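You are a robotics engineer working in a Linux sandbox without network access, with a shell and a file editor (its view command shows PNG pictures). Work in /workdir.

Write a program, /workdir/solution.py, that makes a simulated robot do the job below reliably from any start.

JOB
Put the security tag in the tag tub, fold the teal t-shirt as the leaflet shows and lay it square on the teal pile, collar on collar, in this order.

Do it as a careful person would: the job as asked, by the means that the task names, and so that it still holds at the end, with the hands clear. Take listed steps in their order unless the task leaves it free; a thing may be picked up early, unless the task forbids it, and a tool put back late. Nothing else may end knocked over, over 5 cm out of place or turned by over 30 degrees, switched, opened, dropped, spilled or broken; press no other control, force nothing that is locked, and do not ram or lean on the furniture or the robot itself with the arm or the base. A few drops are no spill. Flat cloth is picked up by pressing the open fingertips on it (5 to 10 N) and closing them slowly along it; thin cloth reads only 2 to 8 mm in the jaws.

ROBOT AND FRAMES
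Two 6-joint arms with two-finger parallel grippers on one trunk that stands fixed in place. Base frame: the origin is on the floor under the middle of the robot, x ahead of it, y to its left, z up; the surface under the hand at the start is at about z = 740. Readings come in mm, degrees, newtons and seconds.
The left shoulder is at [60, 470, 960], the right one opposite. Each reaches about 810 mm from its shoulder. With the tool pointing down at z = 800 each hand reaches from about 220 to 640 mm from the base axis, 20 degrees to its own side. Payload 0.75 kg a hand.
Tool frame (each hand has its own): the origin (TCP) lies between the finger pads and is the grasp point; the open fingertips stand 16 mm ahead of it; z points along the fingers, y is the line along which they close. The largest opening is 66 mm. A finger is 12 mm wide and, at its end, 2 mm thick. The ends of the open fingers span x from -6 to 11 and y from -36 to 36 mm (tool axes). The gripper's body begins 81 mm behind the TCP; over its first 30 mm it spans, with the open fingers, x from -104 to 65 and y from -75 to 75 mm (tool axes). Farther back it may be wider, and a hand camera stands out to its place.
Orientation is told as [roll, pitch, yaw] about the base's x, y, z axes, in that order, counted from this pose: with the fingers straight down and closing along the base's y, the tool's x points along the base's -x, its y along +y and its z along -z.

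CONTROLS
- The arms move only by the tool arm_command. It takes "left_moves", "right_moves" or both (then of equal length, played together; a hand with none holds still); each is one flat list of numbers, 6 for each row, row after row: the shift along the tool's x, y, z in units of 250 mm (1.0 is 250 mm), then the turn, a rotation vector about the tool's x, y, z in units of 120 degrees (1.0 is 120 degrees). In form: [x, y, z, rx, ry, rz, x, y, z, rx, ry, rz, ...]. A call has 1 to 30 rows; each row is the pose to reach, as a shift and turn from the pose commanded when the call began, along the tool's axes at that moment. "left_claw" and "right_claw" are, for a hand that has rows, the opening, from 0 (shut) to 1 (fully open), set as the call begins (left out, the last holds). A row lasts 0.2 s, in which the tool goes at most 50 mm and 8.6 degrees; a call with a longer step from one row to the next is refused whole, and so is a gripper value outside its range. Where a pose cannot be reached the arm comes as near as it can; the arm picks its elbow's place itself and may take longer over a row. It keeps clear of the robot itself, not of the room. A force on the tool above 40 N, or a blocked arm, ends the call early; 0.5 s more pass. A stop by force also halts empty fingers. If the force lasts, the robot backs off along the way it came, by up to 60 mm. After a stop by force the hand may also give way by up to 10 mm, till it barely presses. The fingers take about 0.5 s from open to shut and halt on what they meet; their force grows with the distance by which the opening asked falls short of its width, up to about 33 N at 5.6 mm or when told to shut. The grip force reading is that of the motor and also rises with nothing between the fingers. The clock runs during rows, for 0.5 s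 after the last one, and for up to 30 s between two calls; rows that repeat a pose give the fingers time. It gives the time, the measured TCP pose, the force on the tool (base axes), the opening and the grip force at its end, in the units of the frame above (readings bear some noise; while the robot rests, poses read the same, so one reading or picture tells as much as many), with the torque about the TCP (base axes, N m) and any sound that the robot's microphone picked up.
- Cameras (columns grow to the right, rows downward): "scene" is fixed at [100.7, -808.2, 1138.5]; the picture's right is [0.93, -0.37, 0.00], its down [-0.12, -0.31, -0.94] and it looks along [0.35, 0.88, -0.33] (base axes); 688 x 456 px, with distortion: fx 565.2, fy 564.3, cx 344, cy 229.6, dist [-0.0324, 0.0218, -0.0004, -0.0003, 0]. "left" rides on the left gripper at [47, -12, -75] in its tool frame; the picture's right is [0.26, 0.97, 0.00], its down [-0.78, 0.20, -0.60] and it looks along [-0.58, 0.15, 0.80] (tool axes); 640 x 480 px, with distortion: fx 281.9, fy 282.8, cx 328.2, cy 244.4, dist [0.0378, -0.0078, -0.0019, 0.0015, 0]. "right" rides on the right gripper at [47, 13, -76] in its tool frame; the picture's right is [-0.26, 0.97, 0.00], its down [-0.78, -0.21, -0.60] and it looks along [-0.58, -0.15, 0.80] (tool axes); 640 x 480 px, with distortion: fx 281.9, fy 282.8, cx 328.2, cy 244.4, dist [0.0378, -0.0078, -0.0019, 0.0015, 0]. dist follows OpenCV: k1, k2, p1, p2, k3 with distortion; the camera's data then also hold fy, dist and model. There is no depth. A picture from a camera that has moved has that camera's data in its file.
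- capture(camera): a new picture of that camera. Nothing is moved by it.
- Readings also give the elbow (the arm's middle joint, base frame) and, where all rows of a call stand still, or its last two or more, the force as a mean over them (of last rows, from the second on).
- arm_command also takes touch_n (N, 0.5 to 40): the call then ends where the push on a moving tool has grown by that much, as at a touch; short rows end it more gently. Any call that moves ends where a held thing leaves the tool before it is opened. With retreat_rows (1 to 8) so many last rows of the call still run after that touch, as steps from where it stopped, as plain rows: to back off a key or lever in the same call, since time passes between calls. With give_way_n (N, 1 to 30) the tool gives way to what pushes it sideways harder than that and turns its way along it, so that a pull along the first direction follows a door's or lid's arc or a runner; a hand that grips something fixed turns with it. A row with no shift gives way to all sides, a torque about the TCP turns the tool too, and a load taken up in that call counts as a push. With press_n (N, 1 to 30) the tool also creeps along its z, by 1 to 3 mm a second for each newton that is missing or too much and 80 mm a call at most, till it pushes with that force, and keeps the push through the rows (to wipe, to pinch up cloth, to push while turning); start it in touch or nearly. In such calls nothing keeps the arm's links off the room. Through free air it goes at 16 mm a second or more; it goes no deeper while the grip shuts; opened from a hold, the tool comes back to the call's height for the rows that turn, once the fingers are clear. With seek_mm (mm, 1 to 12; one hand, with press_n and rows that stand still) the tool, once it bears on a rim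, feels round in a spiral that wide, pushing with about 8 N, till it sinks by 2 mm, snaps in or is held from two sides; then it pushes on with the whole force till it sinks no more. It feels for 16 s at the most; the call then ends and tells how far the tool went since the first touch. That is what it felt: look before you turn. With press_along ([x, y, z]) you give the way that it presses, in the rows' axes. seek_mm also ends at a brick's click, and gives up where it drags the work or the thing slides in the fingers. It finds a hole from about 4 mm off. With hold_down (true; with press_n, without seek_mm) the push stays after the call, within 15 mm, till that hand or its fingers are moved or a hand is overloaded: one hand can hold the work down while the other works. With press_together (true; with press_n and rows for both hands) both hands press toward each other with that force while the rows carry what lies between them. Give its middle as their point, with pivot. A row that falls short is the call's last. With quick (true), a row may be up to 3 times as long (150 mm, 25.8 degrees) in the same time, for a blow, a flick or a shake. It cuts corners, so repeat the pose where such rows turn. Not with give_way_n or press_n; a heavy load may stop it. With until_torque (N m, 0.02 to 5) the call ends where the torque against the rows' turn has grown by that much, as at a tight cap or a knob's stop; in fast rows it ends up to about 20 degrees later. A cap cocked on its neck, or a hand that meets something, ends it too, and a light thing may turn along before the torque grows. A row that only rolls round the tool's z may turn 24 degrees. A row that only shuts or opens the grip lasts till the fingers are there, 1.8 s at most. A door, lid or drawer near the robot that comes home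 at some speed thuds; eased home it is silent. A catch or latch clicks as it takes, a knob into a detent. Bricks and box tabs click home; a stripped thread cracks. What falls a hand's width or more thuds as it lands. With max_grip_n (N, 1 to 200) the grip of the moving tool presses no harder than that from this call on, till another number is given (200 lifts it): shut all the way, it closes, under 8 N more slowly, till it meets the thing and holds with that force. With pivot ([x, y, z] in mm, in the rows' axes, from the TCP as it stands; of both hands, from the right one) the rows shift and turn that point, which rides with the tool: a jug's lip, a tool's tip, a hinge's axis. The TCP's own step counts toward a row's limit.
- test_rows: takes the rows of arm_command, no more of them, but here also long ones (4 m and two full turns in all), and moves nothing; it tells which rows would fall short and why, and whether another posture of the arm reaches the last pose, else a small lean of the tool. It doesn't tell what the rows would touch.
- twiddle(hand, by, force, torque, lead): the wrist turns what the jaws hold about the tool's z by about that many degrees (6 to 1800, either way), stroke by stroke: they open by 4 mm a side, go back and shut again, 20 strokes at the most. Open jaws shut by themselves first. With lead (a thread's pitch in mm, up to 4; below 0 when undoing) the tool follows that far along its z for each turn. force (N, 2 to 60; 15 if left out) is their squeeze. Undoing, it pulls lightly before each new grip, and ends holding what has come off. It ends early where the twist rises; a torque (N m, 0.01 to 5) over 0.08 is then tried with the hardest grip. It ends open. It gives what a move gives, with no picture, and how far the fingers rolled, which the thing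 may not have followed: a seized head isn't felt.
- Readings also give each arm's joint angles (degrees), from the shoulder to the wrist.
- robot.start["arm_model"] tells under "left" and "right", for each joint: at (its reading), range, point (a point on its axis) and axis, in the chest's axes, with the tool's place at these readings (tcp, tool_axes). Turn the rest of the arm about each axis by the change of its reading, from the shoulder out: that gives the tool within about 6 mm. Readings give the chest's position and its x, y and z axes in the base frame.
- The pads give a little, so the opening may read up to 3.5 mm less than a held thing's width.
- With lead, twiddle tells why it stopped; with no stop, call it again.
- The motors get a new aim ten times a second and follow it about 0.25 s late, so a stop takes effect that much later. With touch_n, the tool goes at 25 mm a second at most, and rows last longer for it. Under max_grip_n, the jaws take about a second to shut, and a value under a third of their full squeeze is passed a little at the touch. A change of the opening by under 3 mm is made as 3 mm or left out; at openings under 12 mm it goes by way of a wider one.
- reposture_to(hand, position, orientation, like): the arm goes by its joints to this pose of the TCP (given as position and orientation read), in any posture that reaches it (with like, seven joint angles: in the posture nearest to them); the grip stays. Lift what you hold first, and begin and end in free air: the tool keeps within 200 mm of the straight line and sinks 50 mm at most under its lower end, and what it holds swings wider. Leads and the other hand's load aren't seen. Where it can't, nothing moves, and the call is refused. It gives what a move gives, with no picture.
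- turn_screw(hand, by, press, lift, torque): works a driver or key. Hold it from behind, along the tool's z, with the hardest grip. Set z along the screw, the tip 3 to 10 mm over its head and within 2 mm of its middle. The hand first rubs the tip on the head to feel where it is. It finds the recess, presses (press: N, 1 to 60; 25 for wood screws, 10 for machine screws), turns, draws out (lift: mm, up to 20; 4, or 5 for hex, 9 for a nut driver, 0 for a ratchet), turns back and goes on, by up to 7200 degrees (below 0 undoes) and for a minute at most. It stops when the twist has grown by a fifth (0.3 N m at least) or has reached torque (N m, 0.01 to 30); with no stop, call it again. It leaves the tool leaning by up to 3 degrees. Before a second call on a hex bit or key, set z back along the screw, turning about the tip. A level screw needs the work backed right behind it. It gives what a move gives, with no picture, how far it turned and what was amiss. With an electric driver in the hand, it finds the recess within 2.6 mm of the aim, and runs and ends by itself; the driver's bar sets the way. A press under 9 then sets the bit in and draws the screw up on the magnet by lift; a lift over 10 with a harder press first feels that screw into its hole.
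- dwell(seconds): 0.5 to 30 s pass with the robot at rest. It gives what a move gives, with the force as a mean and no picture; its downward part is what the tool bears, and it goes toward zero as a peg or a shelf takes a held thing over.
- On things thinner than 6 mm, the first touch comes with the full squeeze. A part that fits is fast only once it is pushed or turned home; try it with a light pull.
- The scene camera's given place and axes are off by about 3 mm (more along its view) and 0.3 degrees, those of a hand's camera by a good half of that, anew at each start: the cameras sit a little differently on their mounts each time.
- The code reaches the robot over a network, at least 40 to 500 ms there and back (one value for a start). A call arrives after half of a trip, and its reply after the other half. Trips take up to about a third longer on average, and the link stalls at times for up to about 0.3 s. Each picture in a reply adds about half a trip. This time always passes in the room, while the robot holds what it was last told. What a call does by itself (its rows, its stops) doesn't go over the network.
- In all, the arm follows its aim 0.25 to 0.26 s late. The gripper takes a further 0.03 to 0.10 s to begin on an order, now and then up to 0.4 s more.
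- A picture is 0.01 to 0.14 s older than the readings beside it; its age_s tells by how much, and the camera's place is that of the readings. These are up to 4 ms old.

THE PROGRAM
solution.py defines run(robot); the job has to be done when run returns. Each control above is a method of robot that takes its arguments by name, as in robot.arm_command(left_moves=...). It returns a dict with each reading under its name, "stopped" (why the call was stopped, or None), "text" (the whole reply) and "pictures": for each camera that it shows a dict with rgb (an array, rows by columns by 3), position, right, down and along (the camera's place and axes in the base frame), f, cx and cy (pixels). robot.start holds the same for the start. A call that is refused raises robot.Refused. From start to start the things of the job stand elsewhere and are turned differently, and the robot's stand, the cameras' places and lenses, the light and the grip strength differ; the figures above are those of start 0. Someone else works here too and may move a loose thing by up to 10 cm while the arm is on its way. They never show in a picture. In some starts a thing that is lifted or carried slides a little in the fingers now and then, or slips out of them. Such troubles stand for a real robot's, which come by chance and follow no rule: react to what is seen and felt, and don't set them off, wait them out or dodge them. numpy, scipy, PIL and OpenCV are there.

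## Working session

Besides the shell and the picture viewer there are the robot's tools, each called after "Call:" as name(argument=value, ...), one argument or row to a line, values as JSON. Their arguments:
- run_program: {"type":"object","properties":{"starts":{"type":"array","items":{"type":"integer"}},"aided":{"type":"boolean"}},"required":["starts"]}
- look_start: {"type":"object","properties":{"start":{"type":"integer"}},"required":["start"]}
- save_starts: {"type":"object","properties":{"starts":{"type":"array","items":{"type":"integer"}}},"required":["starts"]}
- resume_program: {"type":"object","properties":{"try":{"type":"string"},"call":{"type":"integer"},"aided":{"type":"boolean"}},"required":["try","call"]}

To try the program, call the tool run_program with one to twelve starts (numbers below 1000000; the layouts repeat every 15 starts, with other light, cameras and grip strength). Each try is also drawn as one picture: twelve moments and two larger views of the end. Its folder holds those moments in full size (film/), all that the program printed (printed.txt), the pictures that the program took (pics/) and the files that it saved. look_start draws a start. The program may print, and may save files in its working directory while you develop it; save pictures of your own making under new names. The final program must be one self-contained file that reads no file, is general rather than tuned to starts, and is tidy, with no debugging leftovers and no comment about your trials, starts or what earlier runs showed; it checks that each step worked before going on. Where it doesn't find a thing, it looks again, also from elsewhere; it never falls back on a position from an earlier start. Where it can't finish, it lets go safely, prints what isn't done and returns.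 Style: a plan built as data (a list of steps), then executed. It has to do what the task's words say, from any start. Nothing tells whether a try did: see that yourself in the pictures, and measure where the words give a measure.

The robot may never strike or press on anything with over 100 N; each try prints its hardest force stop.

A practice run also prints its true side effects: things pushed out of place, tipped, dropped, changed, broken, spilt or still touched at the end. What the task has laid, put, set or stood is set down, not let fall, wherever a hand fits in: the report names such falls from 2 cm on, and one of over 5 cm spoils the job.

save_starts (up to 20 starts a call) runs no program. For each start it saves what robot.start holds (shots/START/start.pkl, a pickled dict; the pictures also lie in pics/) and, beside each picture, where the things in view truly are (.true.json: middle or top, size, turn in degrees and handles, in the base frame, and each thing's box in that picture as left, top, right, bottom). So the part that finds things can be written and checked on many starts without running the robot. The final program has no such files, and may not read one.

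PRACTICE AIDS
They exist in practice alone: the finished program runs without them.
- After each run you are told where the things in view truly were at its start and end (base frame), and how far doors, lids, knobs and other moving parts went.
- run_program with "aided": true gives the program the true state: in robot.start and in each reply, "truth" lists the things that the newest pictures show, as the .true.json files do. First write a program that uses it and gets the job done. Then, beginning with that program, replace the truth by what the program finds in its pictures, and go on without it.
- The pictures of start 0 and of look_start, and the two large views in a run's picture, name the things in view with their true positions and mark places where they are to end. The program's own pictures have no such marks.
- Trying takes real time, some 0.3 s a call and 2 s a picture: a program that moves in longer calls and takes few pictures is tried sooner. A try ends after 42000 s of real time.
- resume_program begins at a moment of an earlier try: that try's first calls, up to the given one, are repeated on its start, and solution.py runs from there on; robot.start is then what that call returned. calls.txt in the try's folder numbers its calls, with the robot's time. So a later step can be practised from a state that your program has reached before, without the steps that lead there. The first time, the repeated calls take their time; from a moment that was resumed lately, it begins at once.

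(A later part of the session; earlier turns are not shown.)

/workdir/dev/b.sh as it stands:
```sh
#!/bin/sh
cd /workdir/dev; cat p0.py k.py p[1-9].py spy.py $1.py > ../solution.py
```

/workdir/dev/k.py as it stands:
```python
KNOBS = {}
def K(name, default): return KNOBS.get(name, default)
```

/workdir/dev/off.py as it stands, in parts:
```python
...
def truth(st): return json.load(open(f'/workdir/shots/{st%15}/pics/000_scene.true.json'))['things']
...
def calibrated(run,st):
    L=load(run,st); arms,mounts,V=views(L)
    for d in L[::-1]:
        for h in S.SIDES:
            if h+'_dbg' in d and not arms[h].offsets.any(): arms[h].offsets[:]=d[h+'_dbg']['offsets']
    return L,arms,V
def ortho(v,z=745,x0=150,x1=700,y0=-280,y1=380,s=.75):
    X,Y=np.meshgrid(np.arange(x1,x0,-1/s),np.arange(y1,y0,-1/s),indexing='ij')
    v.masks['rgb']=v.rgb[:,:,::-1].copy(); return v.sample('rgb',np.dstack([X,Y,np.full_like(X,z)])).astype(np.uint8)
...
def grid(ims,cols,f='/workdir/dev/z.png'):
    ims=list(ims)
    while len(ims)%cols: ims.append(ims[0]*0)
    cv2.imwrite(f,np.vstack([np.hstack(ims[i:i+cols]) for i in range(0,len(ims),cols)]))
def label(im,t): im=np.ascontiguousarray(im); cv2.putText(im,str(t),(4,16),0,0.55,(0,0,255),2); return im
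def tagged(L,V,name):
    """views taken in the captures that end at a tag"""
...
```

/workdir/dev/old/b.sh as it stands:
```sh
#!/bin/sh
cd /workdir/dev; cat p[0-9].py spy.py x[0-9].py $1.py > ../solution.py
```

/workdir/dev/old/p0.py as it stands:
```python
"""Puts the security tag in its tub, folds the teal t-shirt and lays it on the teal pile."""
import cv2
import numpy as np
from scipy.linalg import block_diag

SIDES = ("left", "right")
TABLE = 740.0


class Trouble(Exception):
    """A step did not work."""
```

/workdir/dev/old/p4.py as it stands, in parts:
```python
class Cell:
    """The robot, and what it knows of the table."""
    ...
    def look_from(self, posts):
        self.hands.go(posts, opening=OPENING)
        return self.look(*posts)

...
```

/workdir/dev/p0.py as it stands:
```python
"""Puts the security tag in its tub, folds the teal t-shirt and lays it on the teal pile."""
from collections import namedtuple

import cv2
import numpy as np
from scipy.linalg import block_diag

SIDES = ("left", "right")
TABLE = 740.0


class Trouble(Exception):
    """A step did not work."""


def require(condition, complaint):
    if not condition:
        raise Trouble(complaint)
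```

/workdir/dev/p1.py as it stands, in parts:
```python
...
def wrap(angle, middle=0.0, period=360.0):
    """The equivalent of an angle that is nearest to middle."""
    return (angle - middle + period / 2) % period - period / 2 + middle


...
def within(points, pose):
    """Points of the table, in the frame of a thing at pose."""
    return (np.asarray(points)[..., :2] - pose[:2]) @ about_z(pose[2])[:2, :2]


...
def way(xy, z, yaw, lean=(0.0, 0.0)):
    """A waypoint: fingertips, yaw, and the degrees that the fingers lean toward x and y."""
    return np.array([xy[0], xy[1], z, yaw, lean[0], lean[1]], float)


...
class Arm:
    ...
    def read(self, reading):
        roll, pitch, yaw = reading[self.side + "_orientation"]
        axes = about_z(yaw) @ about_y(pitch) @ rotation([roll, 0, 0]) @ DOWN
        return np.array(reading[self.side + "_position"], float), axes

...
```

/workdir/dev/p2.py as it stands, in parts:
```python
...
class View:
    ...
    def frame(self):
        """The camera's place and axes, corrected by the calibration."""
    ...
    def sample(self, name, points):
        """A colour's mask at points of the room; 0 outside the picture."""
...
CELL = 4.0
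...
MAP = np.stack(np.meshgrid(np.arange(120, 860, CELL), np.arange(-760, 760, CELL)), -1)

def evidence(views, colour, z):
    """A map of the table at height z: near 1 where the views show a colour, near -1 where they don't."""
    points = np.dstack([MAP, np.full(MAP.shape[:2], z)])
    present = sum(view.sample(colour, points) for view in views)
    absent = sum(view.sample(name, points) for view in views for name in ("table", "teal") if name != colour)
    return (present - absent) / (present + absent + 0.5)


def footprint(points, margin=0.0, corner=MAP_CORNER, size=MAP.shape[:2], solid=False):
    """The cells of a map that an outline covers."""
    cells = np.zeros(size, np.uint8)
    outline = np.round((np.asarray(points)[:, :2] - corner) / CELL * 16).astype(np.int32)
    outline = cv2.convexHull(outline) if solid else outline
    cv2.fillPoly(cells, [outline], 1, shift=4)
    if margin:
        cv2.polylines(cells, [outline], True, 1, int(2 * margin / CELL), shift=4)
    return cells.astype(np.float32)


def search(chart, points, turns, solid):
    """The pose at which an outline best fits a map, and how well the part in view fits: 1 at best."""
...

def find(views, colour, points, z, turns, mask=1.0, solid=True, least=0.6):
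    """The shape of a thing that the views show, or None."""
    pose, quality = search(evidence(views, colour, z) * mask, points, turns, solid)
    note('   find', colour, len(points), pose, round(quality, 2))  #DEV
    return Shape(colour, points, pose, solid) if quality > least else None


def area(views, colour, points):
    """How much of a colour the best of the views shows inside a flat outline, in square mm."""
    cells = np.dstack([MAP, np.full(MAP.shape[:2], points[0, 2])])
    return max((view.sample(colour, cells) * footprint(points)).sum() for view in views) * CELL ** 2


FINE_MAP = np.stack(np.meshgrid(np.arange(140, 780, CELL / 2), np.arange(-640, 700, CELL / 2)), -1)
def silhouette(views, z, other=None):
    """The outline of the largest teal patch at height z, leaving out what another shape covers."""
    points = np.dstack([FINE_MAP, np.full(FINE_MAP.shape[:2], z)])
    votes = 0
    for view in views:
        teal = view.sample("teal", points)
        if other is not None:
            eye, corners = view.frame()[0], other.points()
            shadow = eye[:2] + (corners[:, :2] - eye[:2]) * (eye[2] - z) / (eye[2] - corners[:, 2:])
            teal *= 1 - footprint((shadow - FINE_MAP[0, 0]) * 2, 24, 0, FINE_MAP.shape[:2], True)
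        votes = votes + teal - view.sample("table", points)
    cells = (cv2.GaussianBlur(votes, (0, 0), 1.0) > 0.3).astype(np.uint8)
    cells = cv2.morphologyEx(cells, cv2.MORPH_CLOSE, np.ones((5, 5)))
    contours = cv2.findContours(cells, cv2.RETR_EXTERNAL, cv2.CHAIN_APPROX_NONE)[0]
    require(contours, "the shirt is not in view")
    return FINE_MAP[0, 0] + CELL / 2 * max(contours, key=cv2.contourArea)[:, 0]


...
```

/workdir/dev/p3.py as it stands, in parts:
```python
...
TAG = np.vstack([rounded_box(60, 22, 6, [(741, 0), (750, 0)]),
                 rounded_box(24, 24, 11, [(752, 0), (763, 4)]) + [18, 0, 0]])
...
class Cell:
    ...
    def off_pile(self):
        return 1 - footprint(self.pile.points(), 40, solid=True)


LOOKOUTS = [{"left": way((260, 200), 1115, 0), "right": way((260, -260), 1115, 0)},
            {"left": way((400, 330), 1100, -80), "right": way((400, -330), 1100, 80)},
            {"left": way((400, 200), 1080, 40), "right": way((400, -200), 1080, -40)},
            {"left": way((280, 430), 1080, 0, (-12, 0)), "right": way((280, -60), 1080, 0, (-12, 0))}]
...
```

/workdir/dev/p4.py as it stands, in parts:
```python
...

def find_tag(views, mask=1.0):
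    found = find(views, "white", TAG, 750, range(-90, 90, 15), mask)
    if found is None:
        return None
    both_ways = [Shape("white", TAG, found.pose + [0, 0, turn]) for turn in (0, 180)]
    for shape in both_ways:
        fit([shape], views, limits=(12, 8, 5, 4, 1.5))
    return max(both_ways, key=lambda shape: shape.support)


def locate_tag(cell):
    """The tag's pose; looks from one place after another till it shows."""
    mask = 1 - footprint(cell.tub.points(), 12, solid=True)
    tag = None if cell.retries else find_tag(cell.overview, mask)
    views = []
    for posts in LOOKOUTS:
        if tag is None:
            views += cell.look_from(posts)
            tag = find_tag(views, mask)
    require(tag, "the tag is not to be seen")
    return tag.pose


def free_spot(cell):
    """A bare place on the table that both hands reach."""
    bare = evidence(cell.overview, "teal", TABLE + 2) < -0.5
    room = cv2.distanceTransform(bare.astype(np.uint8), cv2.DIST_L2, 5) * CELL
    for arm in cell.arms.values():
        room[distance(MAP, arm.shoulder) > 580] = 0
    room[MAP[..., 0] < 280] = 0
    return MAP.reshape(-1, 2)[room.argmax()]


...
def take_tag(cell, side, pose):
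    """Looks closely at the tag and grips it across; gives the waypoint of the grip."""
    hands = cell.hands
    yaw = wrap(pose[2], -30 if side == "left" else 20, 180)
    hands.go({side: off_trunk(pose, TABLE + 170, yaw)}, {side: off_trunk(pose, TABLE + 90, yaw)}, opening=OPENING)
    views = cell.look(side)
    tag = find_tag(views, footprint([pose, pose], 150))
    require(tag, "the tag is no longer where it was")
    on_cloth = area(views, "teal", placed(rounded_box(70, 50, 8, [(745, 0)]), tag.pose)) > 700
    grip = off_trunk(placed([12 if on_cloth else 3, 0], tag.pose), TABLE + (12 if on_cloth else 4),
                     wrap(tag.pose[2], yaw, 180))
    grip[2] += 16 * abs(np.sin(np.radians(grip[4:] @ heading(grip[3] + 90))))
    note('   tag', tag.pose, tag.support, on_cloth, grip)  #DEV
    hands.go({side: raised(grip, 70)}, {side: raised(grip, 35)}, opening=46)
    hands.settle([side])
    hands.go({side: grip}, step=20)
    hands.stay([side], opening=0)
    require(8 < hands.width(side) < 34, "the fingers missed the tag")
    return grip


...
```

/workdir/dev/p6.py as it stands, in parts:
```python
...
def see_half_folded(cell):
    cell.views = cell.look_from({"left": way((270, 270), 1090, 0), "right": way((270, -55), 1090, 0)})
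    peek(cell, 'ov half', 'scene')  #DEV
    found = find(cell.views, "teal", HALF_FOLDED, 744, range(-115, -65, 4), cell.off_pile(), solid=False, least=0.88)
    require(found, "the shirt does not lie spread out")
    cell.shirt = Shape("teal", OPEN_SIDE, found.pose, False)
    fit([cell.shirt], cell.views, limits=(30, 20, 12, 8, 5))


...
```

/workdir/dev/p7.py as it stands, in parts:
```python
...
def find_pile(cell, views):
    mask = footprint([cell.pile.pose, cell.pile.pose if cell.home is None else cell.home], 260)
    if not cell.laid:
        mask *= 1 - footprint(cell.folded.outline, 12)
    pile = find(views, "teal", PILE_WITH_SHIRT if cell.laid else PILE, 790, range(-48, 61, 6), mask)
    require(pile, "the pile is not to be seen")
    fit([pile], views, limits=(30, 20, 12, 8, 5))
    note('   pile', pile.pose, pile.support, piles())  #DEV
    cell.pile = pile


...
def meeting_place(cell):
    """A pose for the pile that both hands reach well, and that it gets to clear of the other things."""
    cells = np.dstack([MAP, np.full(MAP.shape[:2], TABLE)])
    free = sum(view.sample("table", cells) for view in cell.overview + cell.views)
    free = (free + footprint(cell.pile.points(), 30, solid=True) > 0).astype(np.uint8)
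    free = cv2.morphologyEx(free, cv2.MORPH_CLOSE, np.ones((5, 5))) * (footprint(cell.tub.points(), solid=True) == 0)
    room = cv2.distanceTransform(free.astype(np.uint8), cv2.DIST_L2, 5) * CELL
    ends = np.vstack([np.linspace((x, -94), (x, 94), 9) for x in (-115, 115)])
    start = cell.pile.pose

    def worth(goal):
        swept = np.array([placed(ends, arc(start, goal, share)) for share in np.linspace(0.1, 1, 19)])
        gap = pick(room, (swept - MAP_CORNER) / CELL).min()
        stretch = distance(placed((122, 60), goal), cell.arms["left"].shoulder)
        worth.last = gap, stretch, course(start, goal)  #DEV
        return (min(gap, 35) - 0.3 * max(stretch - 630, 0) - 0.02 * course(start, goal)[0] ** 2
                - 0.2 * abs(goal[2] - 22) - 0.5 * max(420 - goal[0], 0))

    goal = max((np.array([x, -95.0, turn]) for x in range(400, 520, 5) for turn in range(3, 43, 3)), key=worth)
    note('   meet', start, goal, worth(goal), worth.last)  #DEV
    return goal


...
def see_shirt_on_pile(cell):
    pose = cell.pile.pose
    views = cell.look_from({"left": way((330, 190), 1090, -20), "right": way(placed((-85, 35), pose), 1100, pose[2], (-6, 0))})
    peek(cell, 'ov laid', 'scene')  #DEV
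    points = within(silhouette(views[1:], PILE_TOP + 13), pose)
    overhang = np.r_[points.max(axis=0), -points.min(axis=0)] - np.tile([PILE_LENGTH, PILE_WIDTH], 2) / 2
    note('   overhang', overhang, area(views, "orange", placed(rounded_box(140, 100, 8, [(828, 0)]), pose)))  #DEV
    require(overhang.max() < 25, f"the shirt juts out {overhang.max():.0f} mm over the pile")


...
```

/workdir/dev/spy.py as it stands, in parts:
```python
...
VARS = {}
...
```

```bash
cd /workdir/dev; python3 - <<'E'
import re
def sub(f,a,b,n=1):
    s=open(f).read(); assert s.count(a)>=1,(f,a); open(f,'w').write(s.replace(a,b) if n==0 else s.replace(a,b,n))
sub('p2.py','''def evidence(views, colour, z):
    """A map of the table at height z: near 1 where the views show a colour, near -1 where they don't."""
    points = np.dstack([MAP, np.full(MAP.shape[:2], z)])
    present = sum(view.sample(colour, points) for view in views)
    absent = sum(view.sample(name, points) for view in views for name in ("table", "teal") if name != colour)
    return (present - absent) / (present + absent + 0.5)
''','''def sightings(views, colours, z, cells=MAP):
    """A map of the table at height z: how many of the views show one of the colours."""
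    points = np.dstack([cells, np.full(cells.shape[:2], z)])
    return sum((view.sample(colour, points) for view in views for colour in colours), np.zeros(cells.shape[:2]))


def evidence(views, colour, z):
    """A map that is near 1 where the views show a colour, and near -1 where they show table or cloth instead."""
    present, absent = sightings(views, [colour], z), sightings(views, {"table", "teal"} - {colour}, z)
    return (present - absent) / (present + absent + 0.5)


def closed(chart, gap):
    """The cells of a map that are set, with gaps narrower than so many cells filled in."""
    return cv2.morphologyEx((chart > 0).astype(np.uint8), cv2.MORPH_CLOSE, np.ones((gap, gap)))
''')
sub('p2.py','''    cells = np.dstack([MAP, np.full(MAP.shape[:2], points[0, 2])])
    return max((view.sample(colour, cells) * footprint(points)).sum() for view in views) * CELL ** 2
''','''    return max((sightings([view], [colour], points[0, 2]) * footprint(points)).sum() for view in views) * CELL ** 2
''')
sub('p2.py','''    points = np.dstack([FINE_MAP, np.full(FINE_MAP.shape[:2], z)])
    votes = 0
    for view in views:
        teal = view.sample("teal", points)
''','''    votes = -sightings(views, ["table"], z, FINE_MAP)
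    for view in views:
        teal = sightings([view], ["teal"], z, FINE_MAP)
''')
sub('p2.py','''        votes = votes + teal - view.sample("table", points)
    cells = (cv2.GaussianBlur(votes, (0, 0), 1.0) > 0.3).astype(np.uint8)
    cells = cv2.morphologyEx(cells, cv2.MORPH_CLOSE, np.ones((5, 5)))
''','''        votes += teal
    cells = closed(cv2.GaussianBlur(votes, (0, 0), 1.0) - 0.3, 5)
''')
sub('p2.py','solid=True, least=0.6):','solid=True, least=0.5):')
sub('p7.py','''    cells = np.dstack([MAP, np.full(MAP.shape[:2], TABLE)])
    free = sum(view.sample("table", cells) for view in cell.overview + cell.views)
    free = (free + footprint(cell.pile.points(), 30, solid=True) > 0).astype(np.uint8)
    free = cv2.morphologyEx(free, cv2.MORPH_CLOSE, np.ones((5, 5))) * (footprint(cell.tub.points(), solid=True) == 0)
    room = cv2.distanceTransform(free.astype(np.uint8), cv2.DIST_L2, 5) * CELL
''','''    free = sightings(cell.overview + cell.views, ["table"], TABLE) + footprint(cell.pile.points(), 30, solid=True)
    room = clearance(closed(free, 5) > footprint(cell.tub.points(), solid=True))
''')
sub('p2.py','''def footprint(''','''def clearance(chart):
    """How far each cell of a map is from the nearest one that is not set, in mm."""
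    return cv2.distanceTransform(chart.astype(np.uint8), cv2.DIST_L2, 5) * CELL


def footprint(''')
sub('p4.py','''    bare = evidence(cell.overview, "teal", TABLE + 2) < -0.5
    room = cv2.distanceTransform(bare.astype(np.uint8), cv2.DIST_L2, 5) * CELL
''','''    room = clearance(evidence(cell.overview, "teal", TABLE + 2) < -0.5)
''')
sub('p4.py','''def find_tag(views, mask=1.0):
    found = find(views, "white", TAG, 750, range(-90, 90, 15), mask)
''','''def find_tag(cell, views, mask=1.0):
    tabletop = closed(sightings(cell.overview, ["table", "teal"], TABLE), 19)  # the floor is as pale as the tag
    outside_tub = 1 - footprint(cell.tub.points(), 12, solid=True)
    found = find(views, "white", TAG, 750, range(-90, 90, 15), mask * tabletop * outside_tub, least=0.4)
''')
sub('p4.py','''    mask = 1 - footprint(cell.tub.points(), 12, solid=True)
    tag = None if cell.retries else find_tag(cell.overview, mask)
''','''    tag = None if cell.retries else find_tag(cell, cell.overview)
''')
sub('p4.py','find_tag(views, mask)','find_tag(cell, views)')
sub('p4.py','find_tag(views, footprint','find_tag(cell, views, footprint')
sub('p6.py','least=0.88','least=0.74')
sub('p7.py','''    pose = cell.pile.pose
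    views = cell.look_from({"left": way((330, 190)''','''    require(cell.laid, "the shirt is not on the pile")
    pose = cell.pile.pose
    views = cell.look_from({"left": way((330, 190)''')
E
./b.sh e14; cat > t24.py <<'E'
from off import *
import types
ims=[]
for run,st in [(14,s) for s in (0,1,2,3,4,5,6,7,8,9,10,13)]+[(7,11),(12,12),(6,14)]:
    L,arms,V=calibrated(run,st); T={t['name']:t for t in L[0]['truth']} 
    tt=[t for t in truth(st) if 'tag' in t['name'] and 'tub' not in t['name']]
    cell=types.SimpleNamespace(overview=V[:7]); cell.tub=S.find(V[:7],'yellow',S.TUB,760,range(-90,90,10))
    out=[]; S.note=lambda *a:out.append(a[-1])
    a=S.find_tag(cell,V[:7]); b=S.find_tag(cell,V[7:8],S.footprint([a.pose,a.pose],150)) if a else None
    print(run,st,tt and tt[0]['centre'],a and a.pose,b and b.pose,out)
    top=S.closed(S.sightings(V[:7],['table','teal'],740),19); im=cv2.cvtColor((top*120+S.sightings(V[:7],['white'],750).clip(0,3)*45).astype(np.uint8),cv2.COLOR_GRAY2BGR)
    ims.append(label(im.transpose(1,0,2)[::-1,::-1],st))
grid(ims,4)
E
python3 t24.py
```

```text
14 0 [411.0, 321.0, 751.0] [408.3 317.6 231.3] [411.8 318.2 232.2] [np.float64(0.76), np.float64(0.55)]
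14 1 [270.0, 297.0, 751.0] [273.4 297.7  86.3] None [np.float64(0.48), np.float64(0.2)]
14 2 [474.0, 412.0, 751.0] [472.6 407.    8.5] [478.4 406.8   9.4] [np.float64(0.9), np.float64(0.54)]
14 3 [327.0, 425.0, 751.0] [321.7 427.6 217. ] [323.7 425.7  33.9] [np.float64(0.84), np.float64(0.58)]
14 4 [333.0, 396.0, 751.0] [332.8 395.6 -32. ] [336.  393.1 150.8] [np.float64(0.75), np.float64(0.52)]
14 5 [388.0, 349.0, 751.0] [379.2 350.  190. ] [380.4 348.5 189.3] [np.float64(0.7), np.float64(0.49)]
14 6 [329.0, 346.0, 751.0] [327.9 342.9 261.4] [329.7 344.9 257.1] [np.float64(0.64), np.float64(0.49)]
14 7 [335.0, 352.0, 751.0] [332.2 357.5 105. ] [334.4 355.3 107.3] [np.float64(0.73), np.float64(0.44)]
14 8 [323.0, 376.0, 751.0] [322.6 374.1 -38.9] [323.8 372.7 -35.8] [np.float64(0.8), np.float64(0.59)]
14 9 [346.0, 301.0, 751.0] [351.  298.7 -79.6] [350.6 296.6 -79.9] [np.float64(0.61), np.float64(0.53)]
14 10 [419.0, 319.0, 751.0] [420.2 320.9  -7.2] [420.2 320.3  -7.5] [np.float64(0.67), np.float64(0.54)]
14 13 [369.0, 287.0, 751.0] [364.4 287.4 -71.5] [364.9 286.8 -71.2] [np.float64(0.75), np.float64(0.56)]
7 11 [233.0, 430.0, 751.0] [240.4 431.1  61.3] [238.5 431.9  63.2] [np.float64(0.65), np.float64(0.58)]
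12 12 [410.0, 323.0, 751.0] [417.1 322.1  27.5] [416.5 324.4  24.5] [np.float64(0.72), np.float64(0.62)]
6 14 [354.0, 405.0, 751.0] [ 485.2 -544.3   -6.8] None [np.float64(0.83), np.float64(0.0)]
```

View /workdir/dev/z.png

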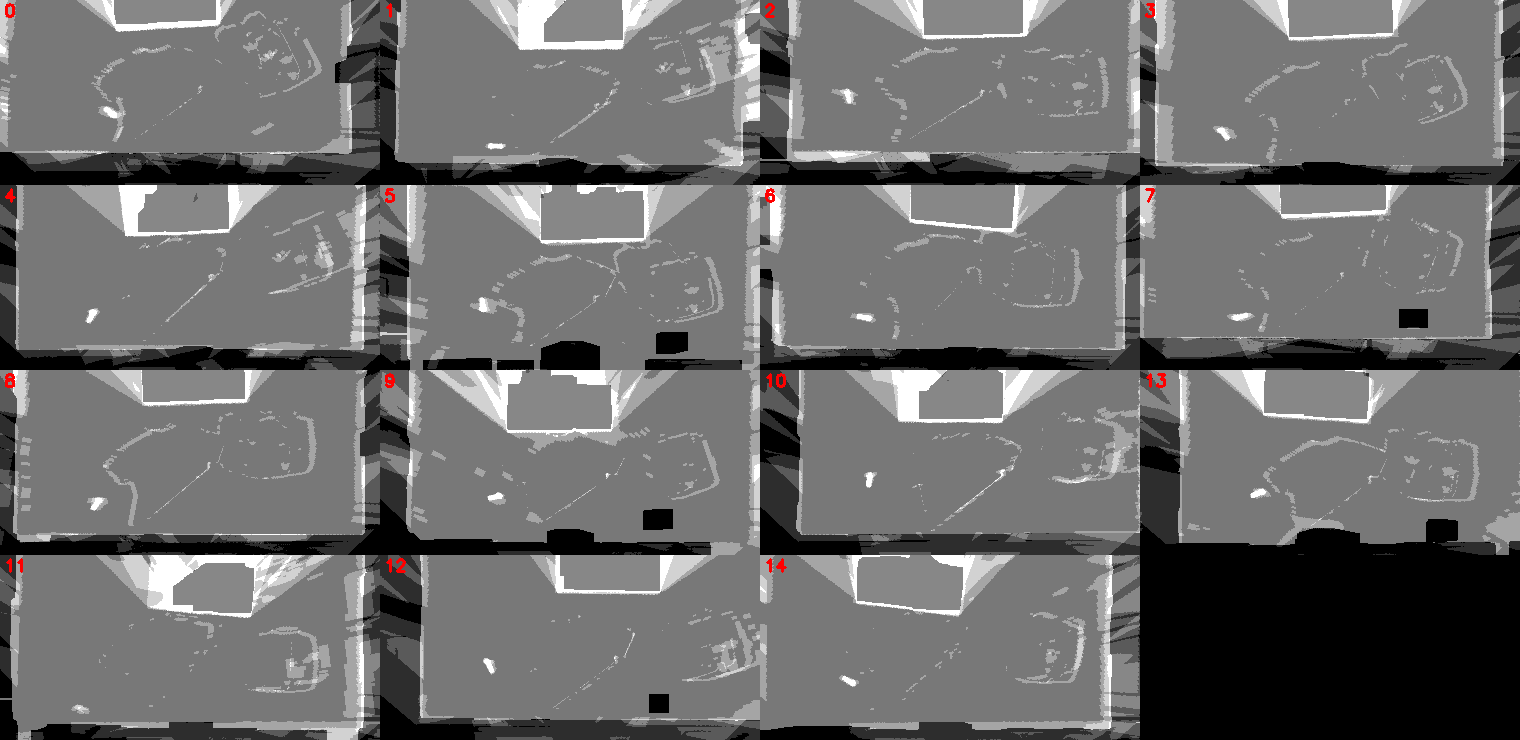

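```bash
cd /workdir/dev; cat > t25.py <<'E'
from off import *
import types
ims=[]
for run,st in [(14,1),(14,7),(14,0)]:
    L,arms,V=calibrated(run,st); v=V[7]
    k=dict(x0=150,x1=500,y0=150,y1=500,s=1.)
    e=S.evidence([v],'white',750); top=S.closed(S.sightings(V[:7],['table','teal'],740),19)
    E=(128+127*e*top).astype(np.uint8).T[::-1,::-1]; x=S.MAP[0,::-1,0]; y=S.MAP[::-1,0,1]
    E=E[(x>150)&(x<=500)][:,(y>150)&(y<=500)]; ims+=[ortho(v,750,**k),cv2.cvtColor(cv2.resize(E,(350,350),interpolation=0),cv2.COLOR_GRAY2BGR)]
    print(S.search(e*top,S.TAG,range(-90,90,15),True))
grid(ims,4)
E
python3 t25.py
```

```text
(array([272., 296.,  75.]), np.float64(0.1990049749252086))
(array([332., 356., -75.]), np.float64(0.4433497532552376))
(array([412., 316.,  45.]), np.float64(0.5535148183539945))
```

View /workdir/dev/z.png

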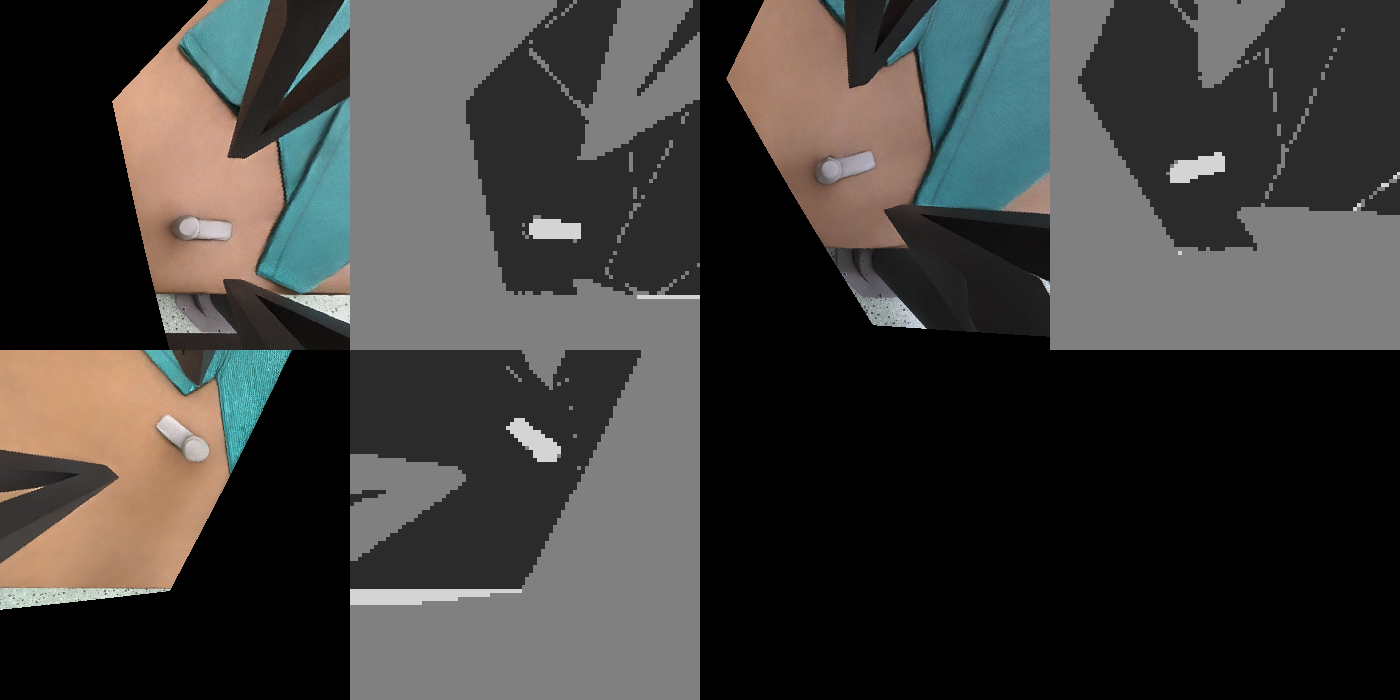

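```bash
cd /workdir/dev; cat > sub.py <<'E'
def sub(f,a,b,n=1):
    s=open(f).read(); assert s.count(a)>=1,(f,a); open(f,'w').write(s.replace(a,b) if n==0 else s.replace(a,b,n))
E
python3 - <<'E'
from sub import sub
sub('p4.py','''    outside_tub = 1 - footprint(cell.tub.points(), 12, solid=True)
    found = find(views, "white", TAG, 750, range(-90, 90, 15), mask * tabletop * outside_tub, least=0.4)
''','''    mask = mask * tabletop * cell.off_pile() * (1 - footprint(cell.tub.points(), 12, solid=True))
    found = find(views, "white", TAG * [0.8, 0.6, 1], 750, range(-90, 90, 15), mask)
''')
sub('t24.py',"    out=[];","    cell.pile=S.find(V[:7],'teal',S.PILE,780,range(-45,46,6),(S.MAP[...,1]<-250)*1.,least=0); cell.off_pile=lambda:S.Cell.off_pile(cell)\n    out=[];")
sub('t24.py',"    print(run,st","    if run==14: S.find_tag(cell,[v for n in ('ov half','ov drag') for v in tagged(L,V,n)[0]]); S.find_tag(cell,V[:7],1-S.footprint([a.pose,a.pose],70))\n    print(run,st")
sub('t24.py',"b and b.pose,out)","b and b.pose,*out)")
E
./b.sh e14; python3 t24.py
```

```text
14 0 [411.0, 321.0, 751.0] [408.4 317.5 231.8] [411.6 318.5 232.6] 0.96 0.96 0.6 0.6
14 1 [270.0, 297.0, 751.0] [273.4 297.7  86.3] [272.4 300.3 -91.8] 0.96 0.83 0.52 0.57
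14 2 [474.0, 412.0, 751.0] [472.6 407.1   8.4] [478.4 406.8   9.4] 0.94 0.96 0.64 0.59
14 3 [327.0, 425.0, 751.0] [321.6 427.6 216.8] [323.7 425.7  33.9] 0.96 0.96 0.72 0.75
14 4 [333.0, 396.0, 751.0] [332.8 395.6 -32. ] [336.  393.1 150.8] 0.97 0.96 0.33 0.71
14 5 [388.0, 349.0, 751.0] [379.2 350.  190.1] [380.4 348.5 189.1] 0.96 0.96 0.71 0.92
14 6 [329.0, 346.0, 751.0] [327.9 342.9 261.4] [329.7 344.9 257.1] 0.95 0.92 0.77 0.66
14 7 [335.0, 352.0, 751.0] [332.2 357.5 105. ] [334.4 355.3 107.3] 0.95 0.89 0.69 0.8
14 8 [323.0, 376.0, 751.0] [322.7 374.1 -38.8] [323.7 372.6 -35.6] 0.96 0.96 0.73 0.66
14 9 [346.0, 301.0, 751.0] [351.  298.7 -79.6] [350.6 296.6 -79.9] 0.96 0.96 0.54 0.48
14 10 [419.0, 319.0, 751.0] [420.4 321.   -6.8] [420.2 320.3  -7.2] 0.96 0.96 0.65 0.7
14 13 [369.0, 287.0, 751.0] [364.4 287.4 -71.5] [364.9 286.8 -71.2] 0.97 0.92 0.72 0.68
7 11 [233.0, 430.0, 751.0] [240.4 431.1  61.3] [238.5 431.9  63.2] 0.93 0.96
12 12 [410.0, 323.0, 751.0] [417.1 322.1  27.5] [416.5 324.4  24.5] 0.96 0.96
6 14 [354.0, 405.0, 751.0] [353.1 403.4 239.3] [352.  403.9 238. ] 0.97 0.95
```

```bash
cd /workdir/dev; cat > t26.py <<'E'
from off import *
import types
for run,st in [(14,s) for s in (0,1,2,3,4,5,6,7,8,9,10,13)]+[(12,s) for s in (0,1,2,3,4,5,6,7,8,9,12,13)]:
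    L,arms,V=calibrated(run,st)
    cell=types.SimpleNamespace(overview=V[:7]); cell.tub=S.find(V[:7],'yellow',S.TUB,760,range(-90,90,10))
    cell.pile=S.find(V[:7],'teal',S.PILE,780,range(-45,46,6),(S.MAP[...,1]<-250)*1.,least=0); cell.off_pile=lambda:S.Cell.off_pile(cell)
    tt=[t for t in truth(st) if t['name']=='security tag'][0]
    a=S.find_tag(cell,V[:7]); f=[S.find_tag(cell,[v for n in ('ov half','ov drag') for v in tagged(L,V,n)[0]]), S.find_tag(cell,V[:7],1-S.footprint([a.pose,a.pose],70))]
    out=[]
    for v in V[7:12]:
        if v.cam=='scene' or v.frame()[0][2]>1000: continue
        b=S.find_tag(cell,[v])
        if b:
            m=S.sightings([v],['white'],750,S.FINE_MAP)>0; P=S.within(S.FINE_MAP[m],b.pose); P=P[(abs(P[:,0])<40)&(abs(P[:,1])<20)]; P[:,0]-=(P[:,0].max()+P[:,0].min())/2
            out.append((v.cam[0],int(S.wrap(b.pose[2]-tt['yaw'])),int(b.support),int((P[:,0]>3).sum()-(P[:,0]<-3).sum())))
    print(run,st,int(S.wrap(a.pose[2]-tt['yaw'])),a.support,'false',[x and x.support for x in f],out)
E
python3 t26.py; grep -h "on_cloth\|  tag " ../runs/01*/notes.txt | head -5
```

```text
14 0 0 44 false [24, 36] [('l', 1, 46, 15), ('r', -52, 45, 14), ('r', -19, 7, -6)]
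14 1 0 34 false [5, 27] [('l', -177, 28, -5), ('r', 91, 47, 4)]
14 2 -2 32 false [22, 25] [('l', -1, 48, 19), ('r', -10, 49, 1)]
14 3 -179 46 false [21, 29] [('l', -2, 49, 10), ('r', -37, 51, 12), ('r', 53, 10, -92)]
14 4 -4 51 false [None, 28] [('l', 178, 47, -16), ('r', 29, 46, 18), ('r', -57, 12, -3)]
14 5 2 55 false [20, 5] [('l', 1, 47, 17), ('r', -8, 45, 15)]
14 6 2 58 false [24, 30] [('l', -1, 39, -2), ('r', 101, 45, 16), ('r', 8, 10, 0)]
14 7 0 58 false [23, 27] [('l', 2, 43, 8), ('r', 71, 49, 11), ('r', -102, 8, -8)]
14 8 -3 58 false [18, 25] [('l', 0, 49, 14), ('r', 35, 49, 13)]
14 9 0 52 false [24, None] [('l', 0, 43, 16), ('r', 80, 50, 8)]
14 10 0 47 false [25, 24] [('l', 0, 57, 11), ('r', 7, 37, 5), ('r', 6, 6, 125)]
14 13 -1 73 false [25, 29] [('l', -1, 50, 16), ('r', 70, 47, 1), ('r', 13, 10, 38)]
12 0 0 45 false [26, 36] [('l', 1, 47, 14), ('r', -55, 46, 11), ('r', -20, 8, -2)]
12 1 -176 34 false [2, 27] [('l', 1, 26, -2), ('r', 90, 46, 7)]
12 2 -2 34 false [23, 22] [('l', -1, 54, 15), ('r', -9, 47, 12)]
12 3 179 43 false [21, 28] [('l', -1, 50, 16), ('r', -34, 47, 7), ('r', -125, 3, 0)]
12 4 -3 54 false [21, 30] [('l', -1, 48, 16), ('r', 28, 48, 11), ('r', -58, 11, -3)]
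12 5 2 57 false [21, 6] [('l', 1, 47, 15), ('r', -7, 45, 5)]
12 6 2 53 false [23, 32] [('l', -1, 39, -7), ('r', -77, 45, -12), ('r', 8, 10, -1)]
12 7 0 58 false [20, 27] [('l', 1, 42, 11), ('r', 73, 46, 3), ('r', -105, 8, -14)]
12 8 -2 60 false [23, 32] [('l', 0, 50, 12), ('r', 36, 52, 9)]
12 9 -2 52 false [26, 29] [('l', 0, 42, 9), ('r', 80, 47, 6)]Traceback (most recent call last):
  File "/workdir/dev/t26.py", line 8, in <module>
    a=S.find_tag(cell,V[:7]); f=[S.find_tag(cell,[v for n in ('ov half','ov drag') for v in tagged(L,V,n)[0]]), S.find_tag(cell,V[:7],1-S.footprint([a.pose,a.pose],70))]
                                                                                            ~~~~~~~~~~~~~^^^
IndexError: list index out of range
```

```bash
cd /workdir/dev; python3 - <<'E'
from sub import sub
sub('p4.py','750, range(-90, 90, 15), mask)','750, range(-90, 90, 15), mask, least=0.75)')
sub('p4.py','''    views = []
    for posts in LOOKOUTS:
        if tag is None:
            views += cell.look_from(posts)
            tag = find_tag(cell, views)
''','''    views = []
    for first, second in (LOOKOUTS[:2], LOOKOUTS[2:]):
        if tag is None:
            views += cell.look_from(first) + cell.look_from(second)
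            tag = find_tag(cell, views)
''')
E
./b.sh e14; V=find,shirt,lying,half,strip,held,hem,packet,meet,overhang,pile python3 fake.py 14 0 5 2>&1 | cut -c1-220
```

```text
  call 28 GAP 9 ['blob', 'blob'] [371. -18. 895.]
  call 29 GAP 8 ['blob', 'blob'] [372. -16. 943.]
  call 30 GAP 3 ['blob', 'blob'] [ 402.  300. 1100.]
  call 57 BODY left [159. -74. 839.] [263. -60. 753.]
  call 58 BODY left [166. -23. 821.] [263. -61. 735.]
  call 59 BODY left [166. -23. 821.] [263. -61. 735.]
  call 60 BODY left [166. -25. 840.] [264. -63. 753.]
lay the shirt on the pile: the shirt juts out 26 mm over the pile
Done.
0 cpu 12.1 130 t=283.8 w=
   find teal 23 [568. 132.   5.] 0.92
   find teal 24 [ 604. -316.   27.] 0.95
   find yellow 24 [ 368. -288.  -60.] 0.96
   find white 48 [412. 320.  60.] 0.96
   find white 48 [408. 316.  45.] 0.93
   find yellow 24 [ 376. -292.  -60.] 0.95
   find white 48 [344. -32.   0.] 0.92
   find yellow 24 [ 368. -300.  -60.] 0.93
   find teal 23 [572. 132.  10.] 0.9
   shirt [569.7 130.5   8.5] 158
   find teal 23 [408. -24. -45.] 0.83
   shirt [394.8 -39.8 -46.7] 175
   lying [351.8  -9.4 -93.5] 70 24.132728744735328
   find teal 15 [336.  -8. -95.] 0.93
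   half [334.2  -9.1 -94.3] 142 near [94.6 90.9] tip [ -1.7 245. ] corner [-327.6  161.6]
   strip [359.  113.2 -95.2] 424.1384405277168 [184.  187.9]
   held {'left': array([187.6, -78.8]), 'right': array([193.4,  77.8])} {'left': np.float64(-96.87366093701056), 'right': np.float64(95.7864880174413)}
   hem 65.15729512390425 -125.3403568148216 aside 4.511522921572791 end -141.3403568148216
   packet [351.8 -18.2  87.6] 224.73962201642536 [182.1 184.3] 496.0
   find teal 24 [ 600. -312.   30.] 0.89
   pile [ 608.  -311.5   27.5] 247 [[611, -316, 26], [612, -307, 29], [610, -310, 28]]
   meet [ 608.  -311.5   27.5] [475. -95.  36.] 24.59718771513673 (np.float32(34.3752), np.float64(653.2227247934507), array([  0.7, 254.1]))
   find teal 24 [ 496. -104.   42.] 0.82
   pile [490.5 -90.6  31. ] 192 [[611, -316, 26], [612, -307, 29], [610, -310, 28]]
   packet [430.5 150.7  30.2] 227.10448354829248 [182.7 183.1] 80.0
   overhang [11.6 -0.8  7.4 25.8] 576.0
   find teal 36 [ 488. -104.   36.] 0.84
   pile [493.  -93.6  32.9] 121 [[611, -316, 26], [612, -307, 29], [610, -310, 28]]
   packet [430.5 150.7  30.2] 227.1044543836541 [182.7 183.1] 80.0
   overhang [13.4  5.6  7.9 23.8] 576.0
   find teal 36 [ 620. -312.   12.] 0.53
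   pile [ 609.8 -303.5   25.9] 220 [[611, -316, 26], [612, -307, 29], [610, -310, 28]]
   find teal 36 [ 620. -312.   12.] 0.53
   pile [ 609.8 -303.5   25.9] 220 [[611, -316, 26], [612, -307, 29], [610, -310, 28]]
  call 24 GAP 2 ['blob', 'blob'] [ 437.   77. 1049.]
  call 25 GAP 5 ['blob', 'blob'] [447.  79. 868.]
  call 26 GAP 4 ['blob', 'blob'] [447.  80. 841.]
  call 27 GAP 5 ['blob', 'blob'] [447.  80. 836.]
  call 28 GAP 8 ['blob', 'blob'] [367.  -9. 856.]
  call 29 GAP 5 ['blob', 'blob'] [374. -17. 951.]
  call 30 GAP 3 ['blob', 'blob'] [ 399.  297. 1172.]
  call 57 BODY left [175. -43. 830.] [274. -87. 748.]
  call 58 BODY left [175. -43. 823.] [274. -88. 742.]
  call 59 BODY left [175. -43. 823.] [274. -88. 742.]
  call 60 BODY left [176. -46. 829.] [275. -90. 747.]
slide the pile within reach of both hands: the pile is not to be seen
slide the pile within reach of both hands: the pile is not to be seen
slide the pile within reach of both hands: the pile is not to be seen
Not done: slide the pile within reach of both hands; lay the shirt on the pile.
5 cpu 11.3 117 t=255.8 w=
   find teal 23 [484.  48.   5.] 0.92
   find teal 24 [ 440. -412.   21.] 0.77
   find yellow 24 [ 236. -420.  -90.] 0.94
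   find white 48 [380. 348.   0.] 0.96
   find white 48 [380. 348.  15.] 0.92
   find yellow 24 [ 236. -416.  -90.] 0.92
   find white 48 [292. -60.   0.] 0.96
   find yellow 24 [ 244. -396.  -90.] 0.82
   find teal 23 [476.  68.   5.] 0.88
   shirt [477.5  68.7   6.8] 224
   find teal 23 [404. -32. -45.] 0.82
   shirt [391.2 -46.8 -47.2] 188
   lying [353.4  -7.8 -91.1] 108 10.531489768755113
   find teal 15 [344. -16. -91.] 0.89
   half [335.6  -8.  -92.8] 144 near [93.6 88.3] tip [ -2.1 244.7] corner [-328.6  159.1]
   strip [359.9 108.1 -92.8] 426.7943886305352 [178.9 186.6]
   held {'left': array([192.2, -77.4]), 'right': array([194.7,  76.8])} {'left': np.float64(-95.39906996417814), 'right': np.float64(94.82705828261439)}
   hem 80.50027429827642 -112.95203874689301 aside 20.319755783418046 end -128.952038746893
   packet [361.8 -33.1  92.6] 227.75148350976616 [195.2 190.8] 912.0
   find teal 24 [ 432. -400.   18.] 0.82
   pile [ 441.4 -401.4   13. ] 197 [[449, -399, 13], [452, -393, 15], [447, -402, 14]]
   meet [ 441.4 -401.4   13. ] [415. -95.   3.] -5.062834082761574 (np.float32(24.0), np.float64(687.8107742544307), array([ 16.5, 307.1]))
   find teal 24 [ 352. -208.   12.] 0.49
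   find teal 24 [ 432. -400.   18.] 0.82
   pile [ 441.4 -401.4   13. ] 197 [[449, -399, 13], [452, -393, 15], [447, -402, 14]]
   meet [ 441.4 -401.4   13. ] [415. -95.   3.] -5.062834082761574 (np.float32(24.0), np.float64(687.8107742544307), array([ 16.5, 307.1]))
   find teal 24 [ 352. -208.   12.] 0.49
   find teal 24 [ 432. -400.   18.] 0.82
   pile [ 441.4 -401.4   13. ] 197 [[449, -399, 13], [452, -393, 15], [447, -402, 14]]
   meet [ 441.4 -401.4   13. ] [415. -95.   3.] -5.062834082761574 (np.float32(24.0), np.float64(687.8107742544307), array([ 16.5, 307.1]))
   find teal 24 [ 352. -208.   12.] 0.49
   find teal 24 [ 432. -400.   18.] 0.82
   pile [ 441.4 -401.4   13. ] 197 [[449, -399, 13], [452, -393, 15], [447, -402, 14]]
   find teal 24 [ 432. -400.   18.] 0.82
   pile [ 441.4 -401.4   13. ] 197 [[449, -399, 13], [452, -393, 15], [447, -402, 14]]
```

```bash
cd /workdir/dev; python3 - <<'E'
from sub import sub
sub('p7.py','range(-48, 61, 6), mask)','range(-48, 61, 6), mask, least=0.35)')
E
cat > e14.py <<'E'
VARS.update({k: dict(peek=1, inset=v) for k, v in {0:30, 1:22, 2:42, 3:30, 5:22, 6:42, 7:30, 9:22, 11:42, 12:30, 14:22, 10:42}.items()})
E
./b.sh e14
```

```text
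(no output)
```

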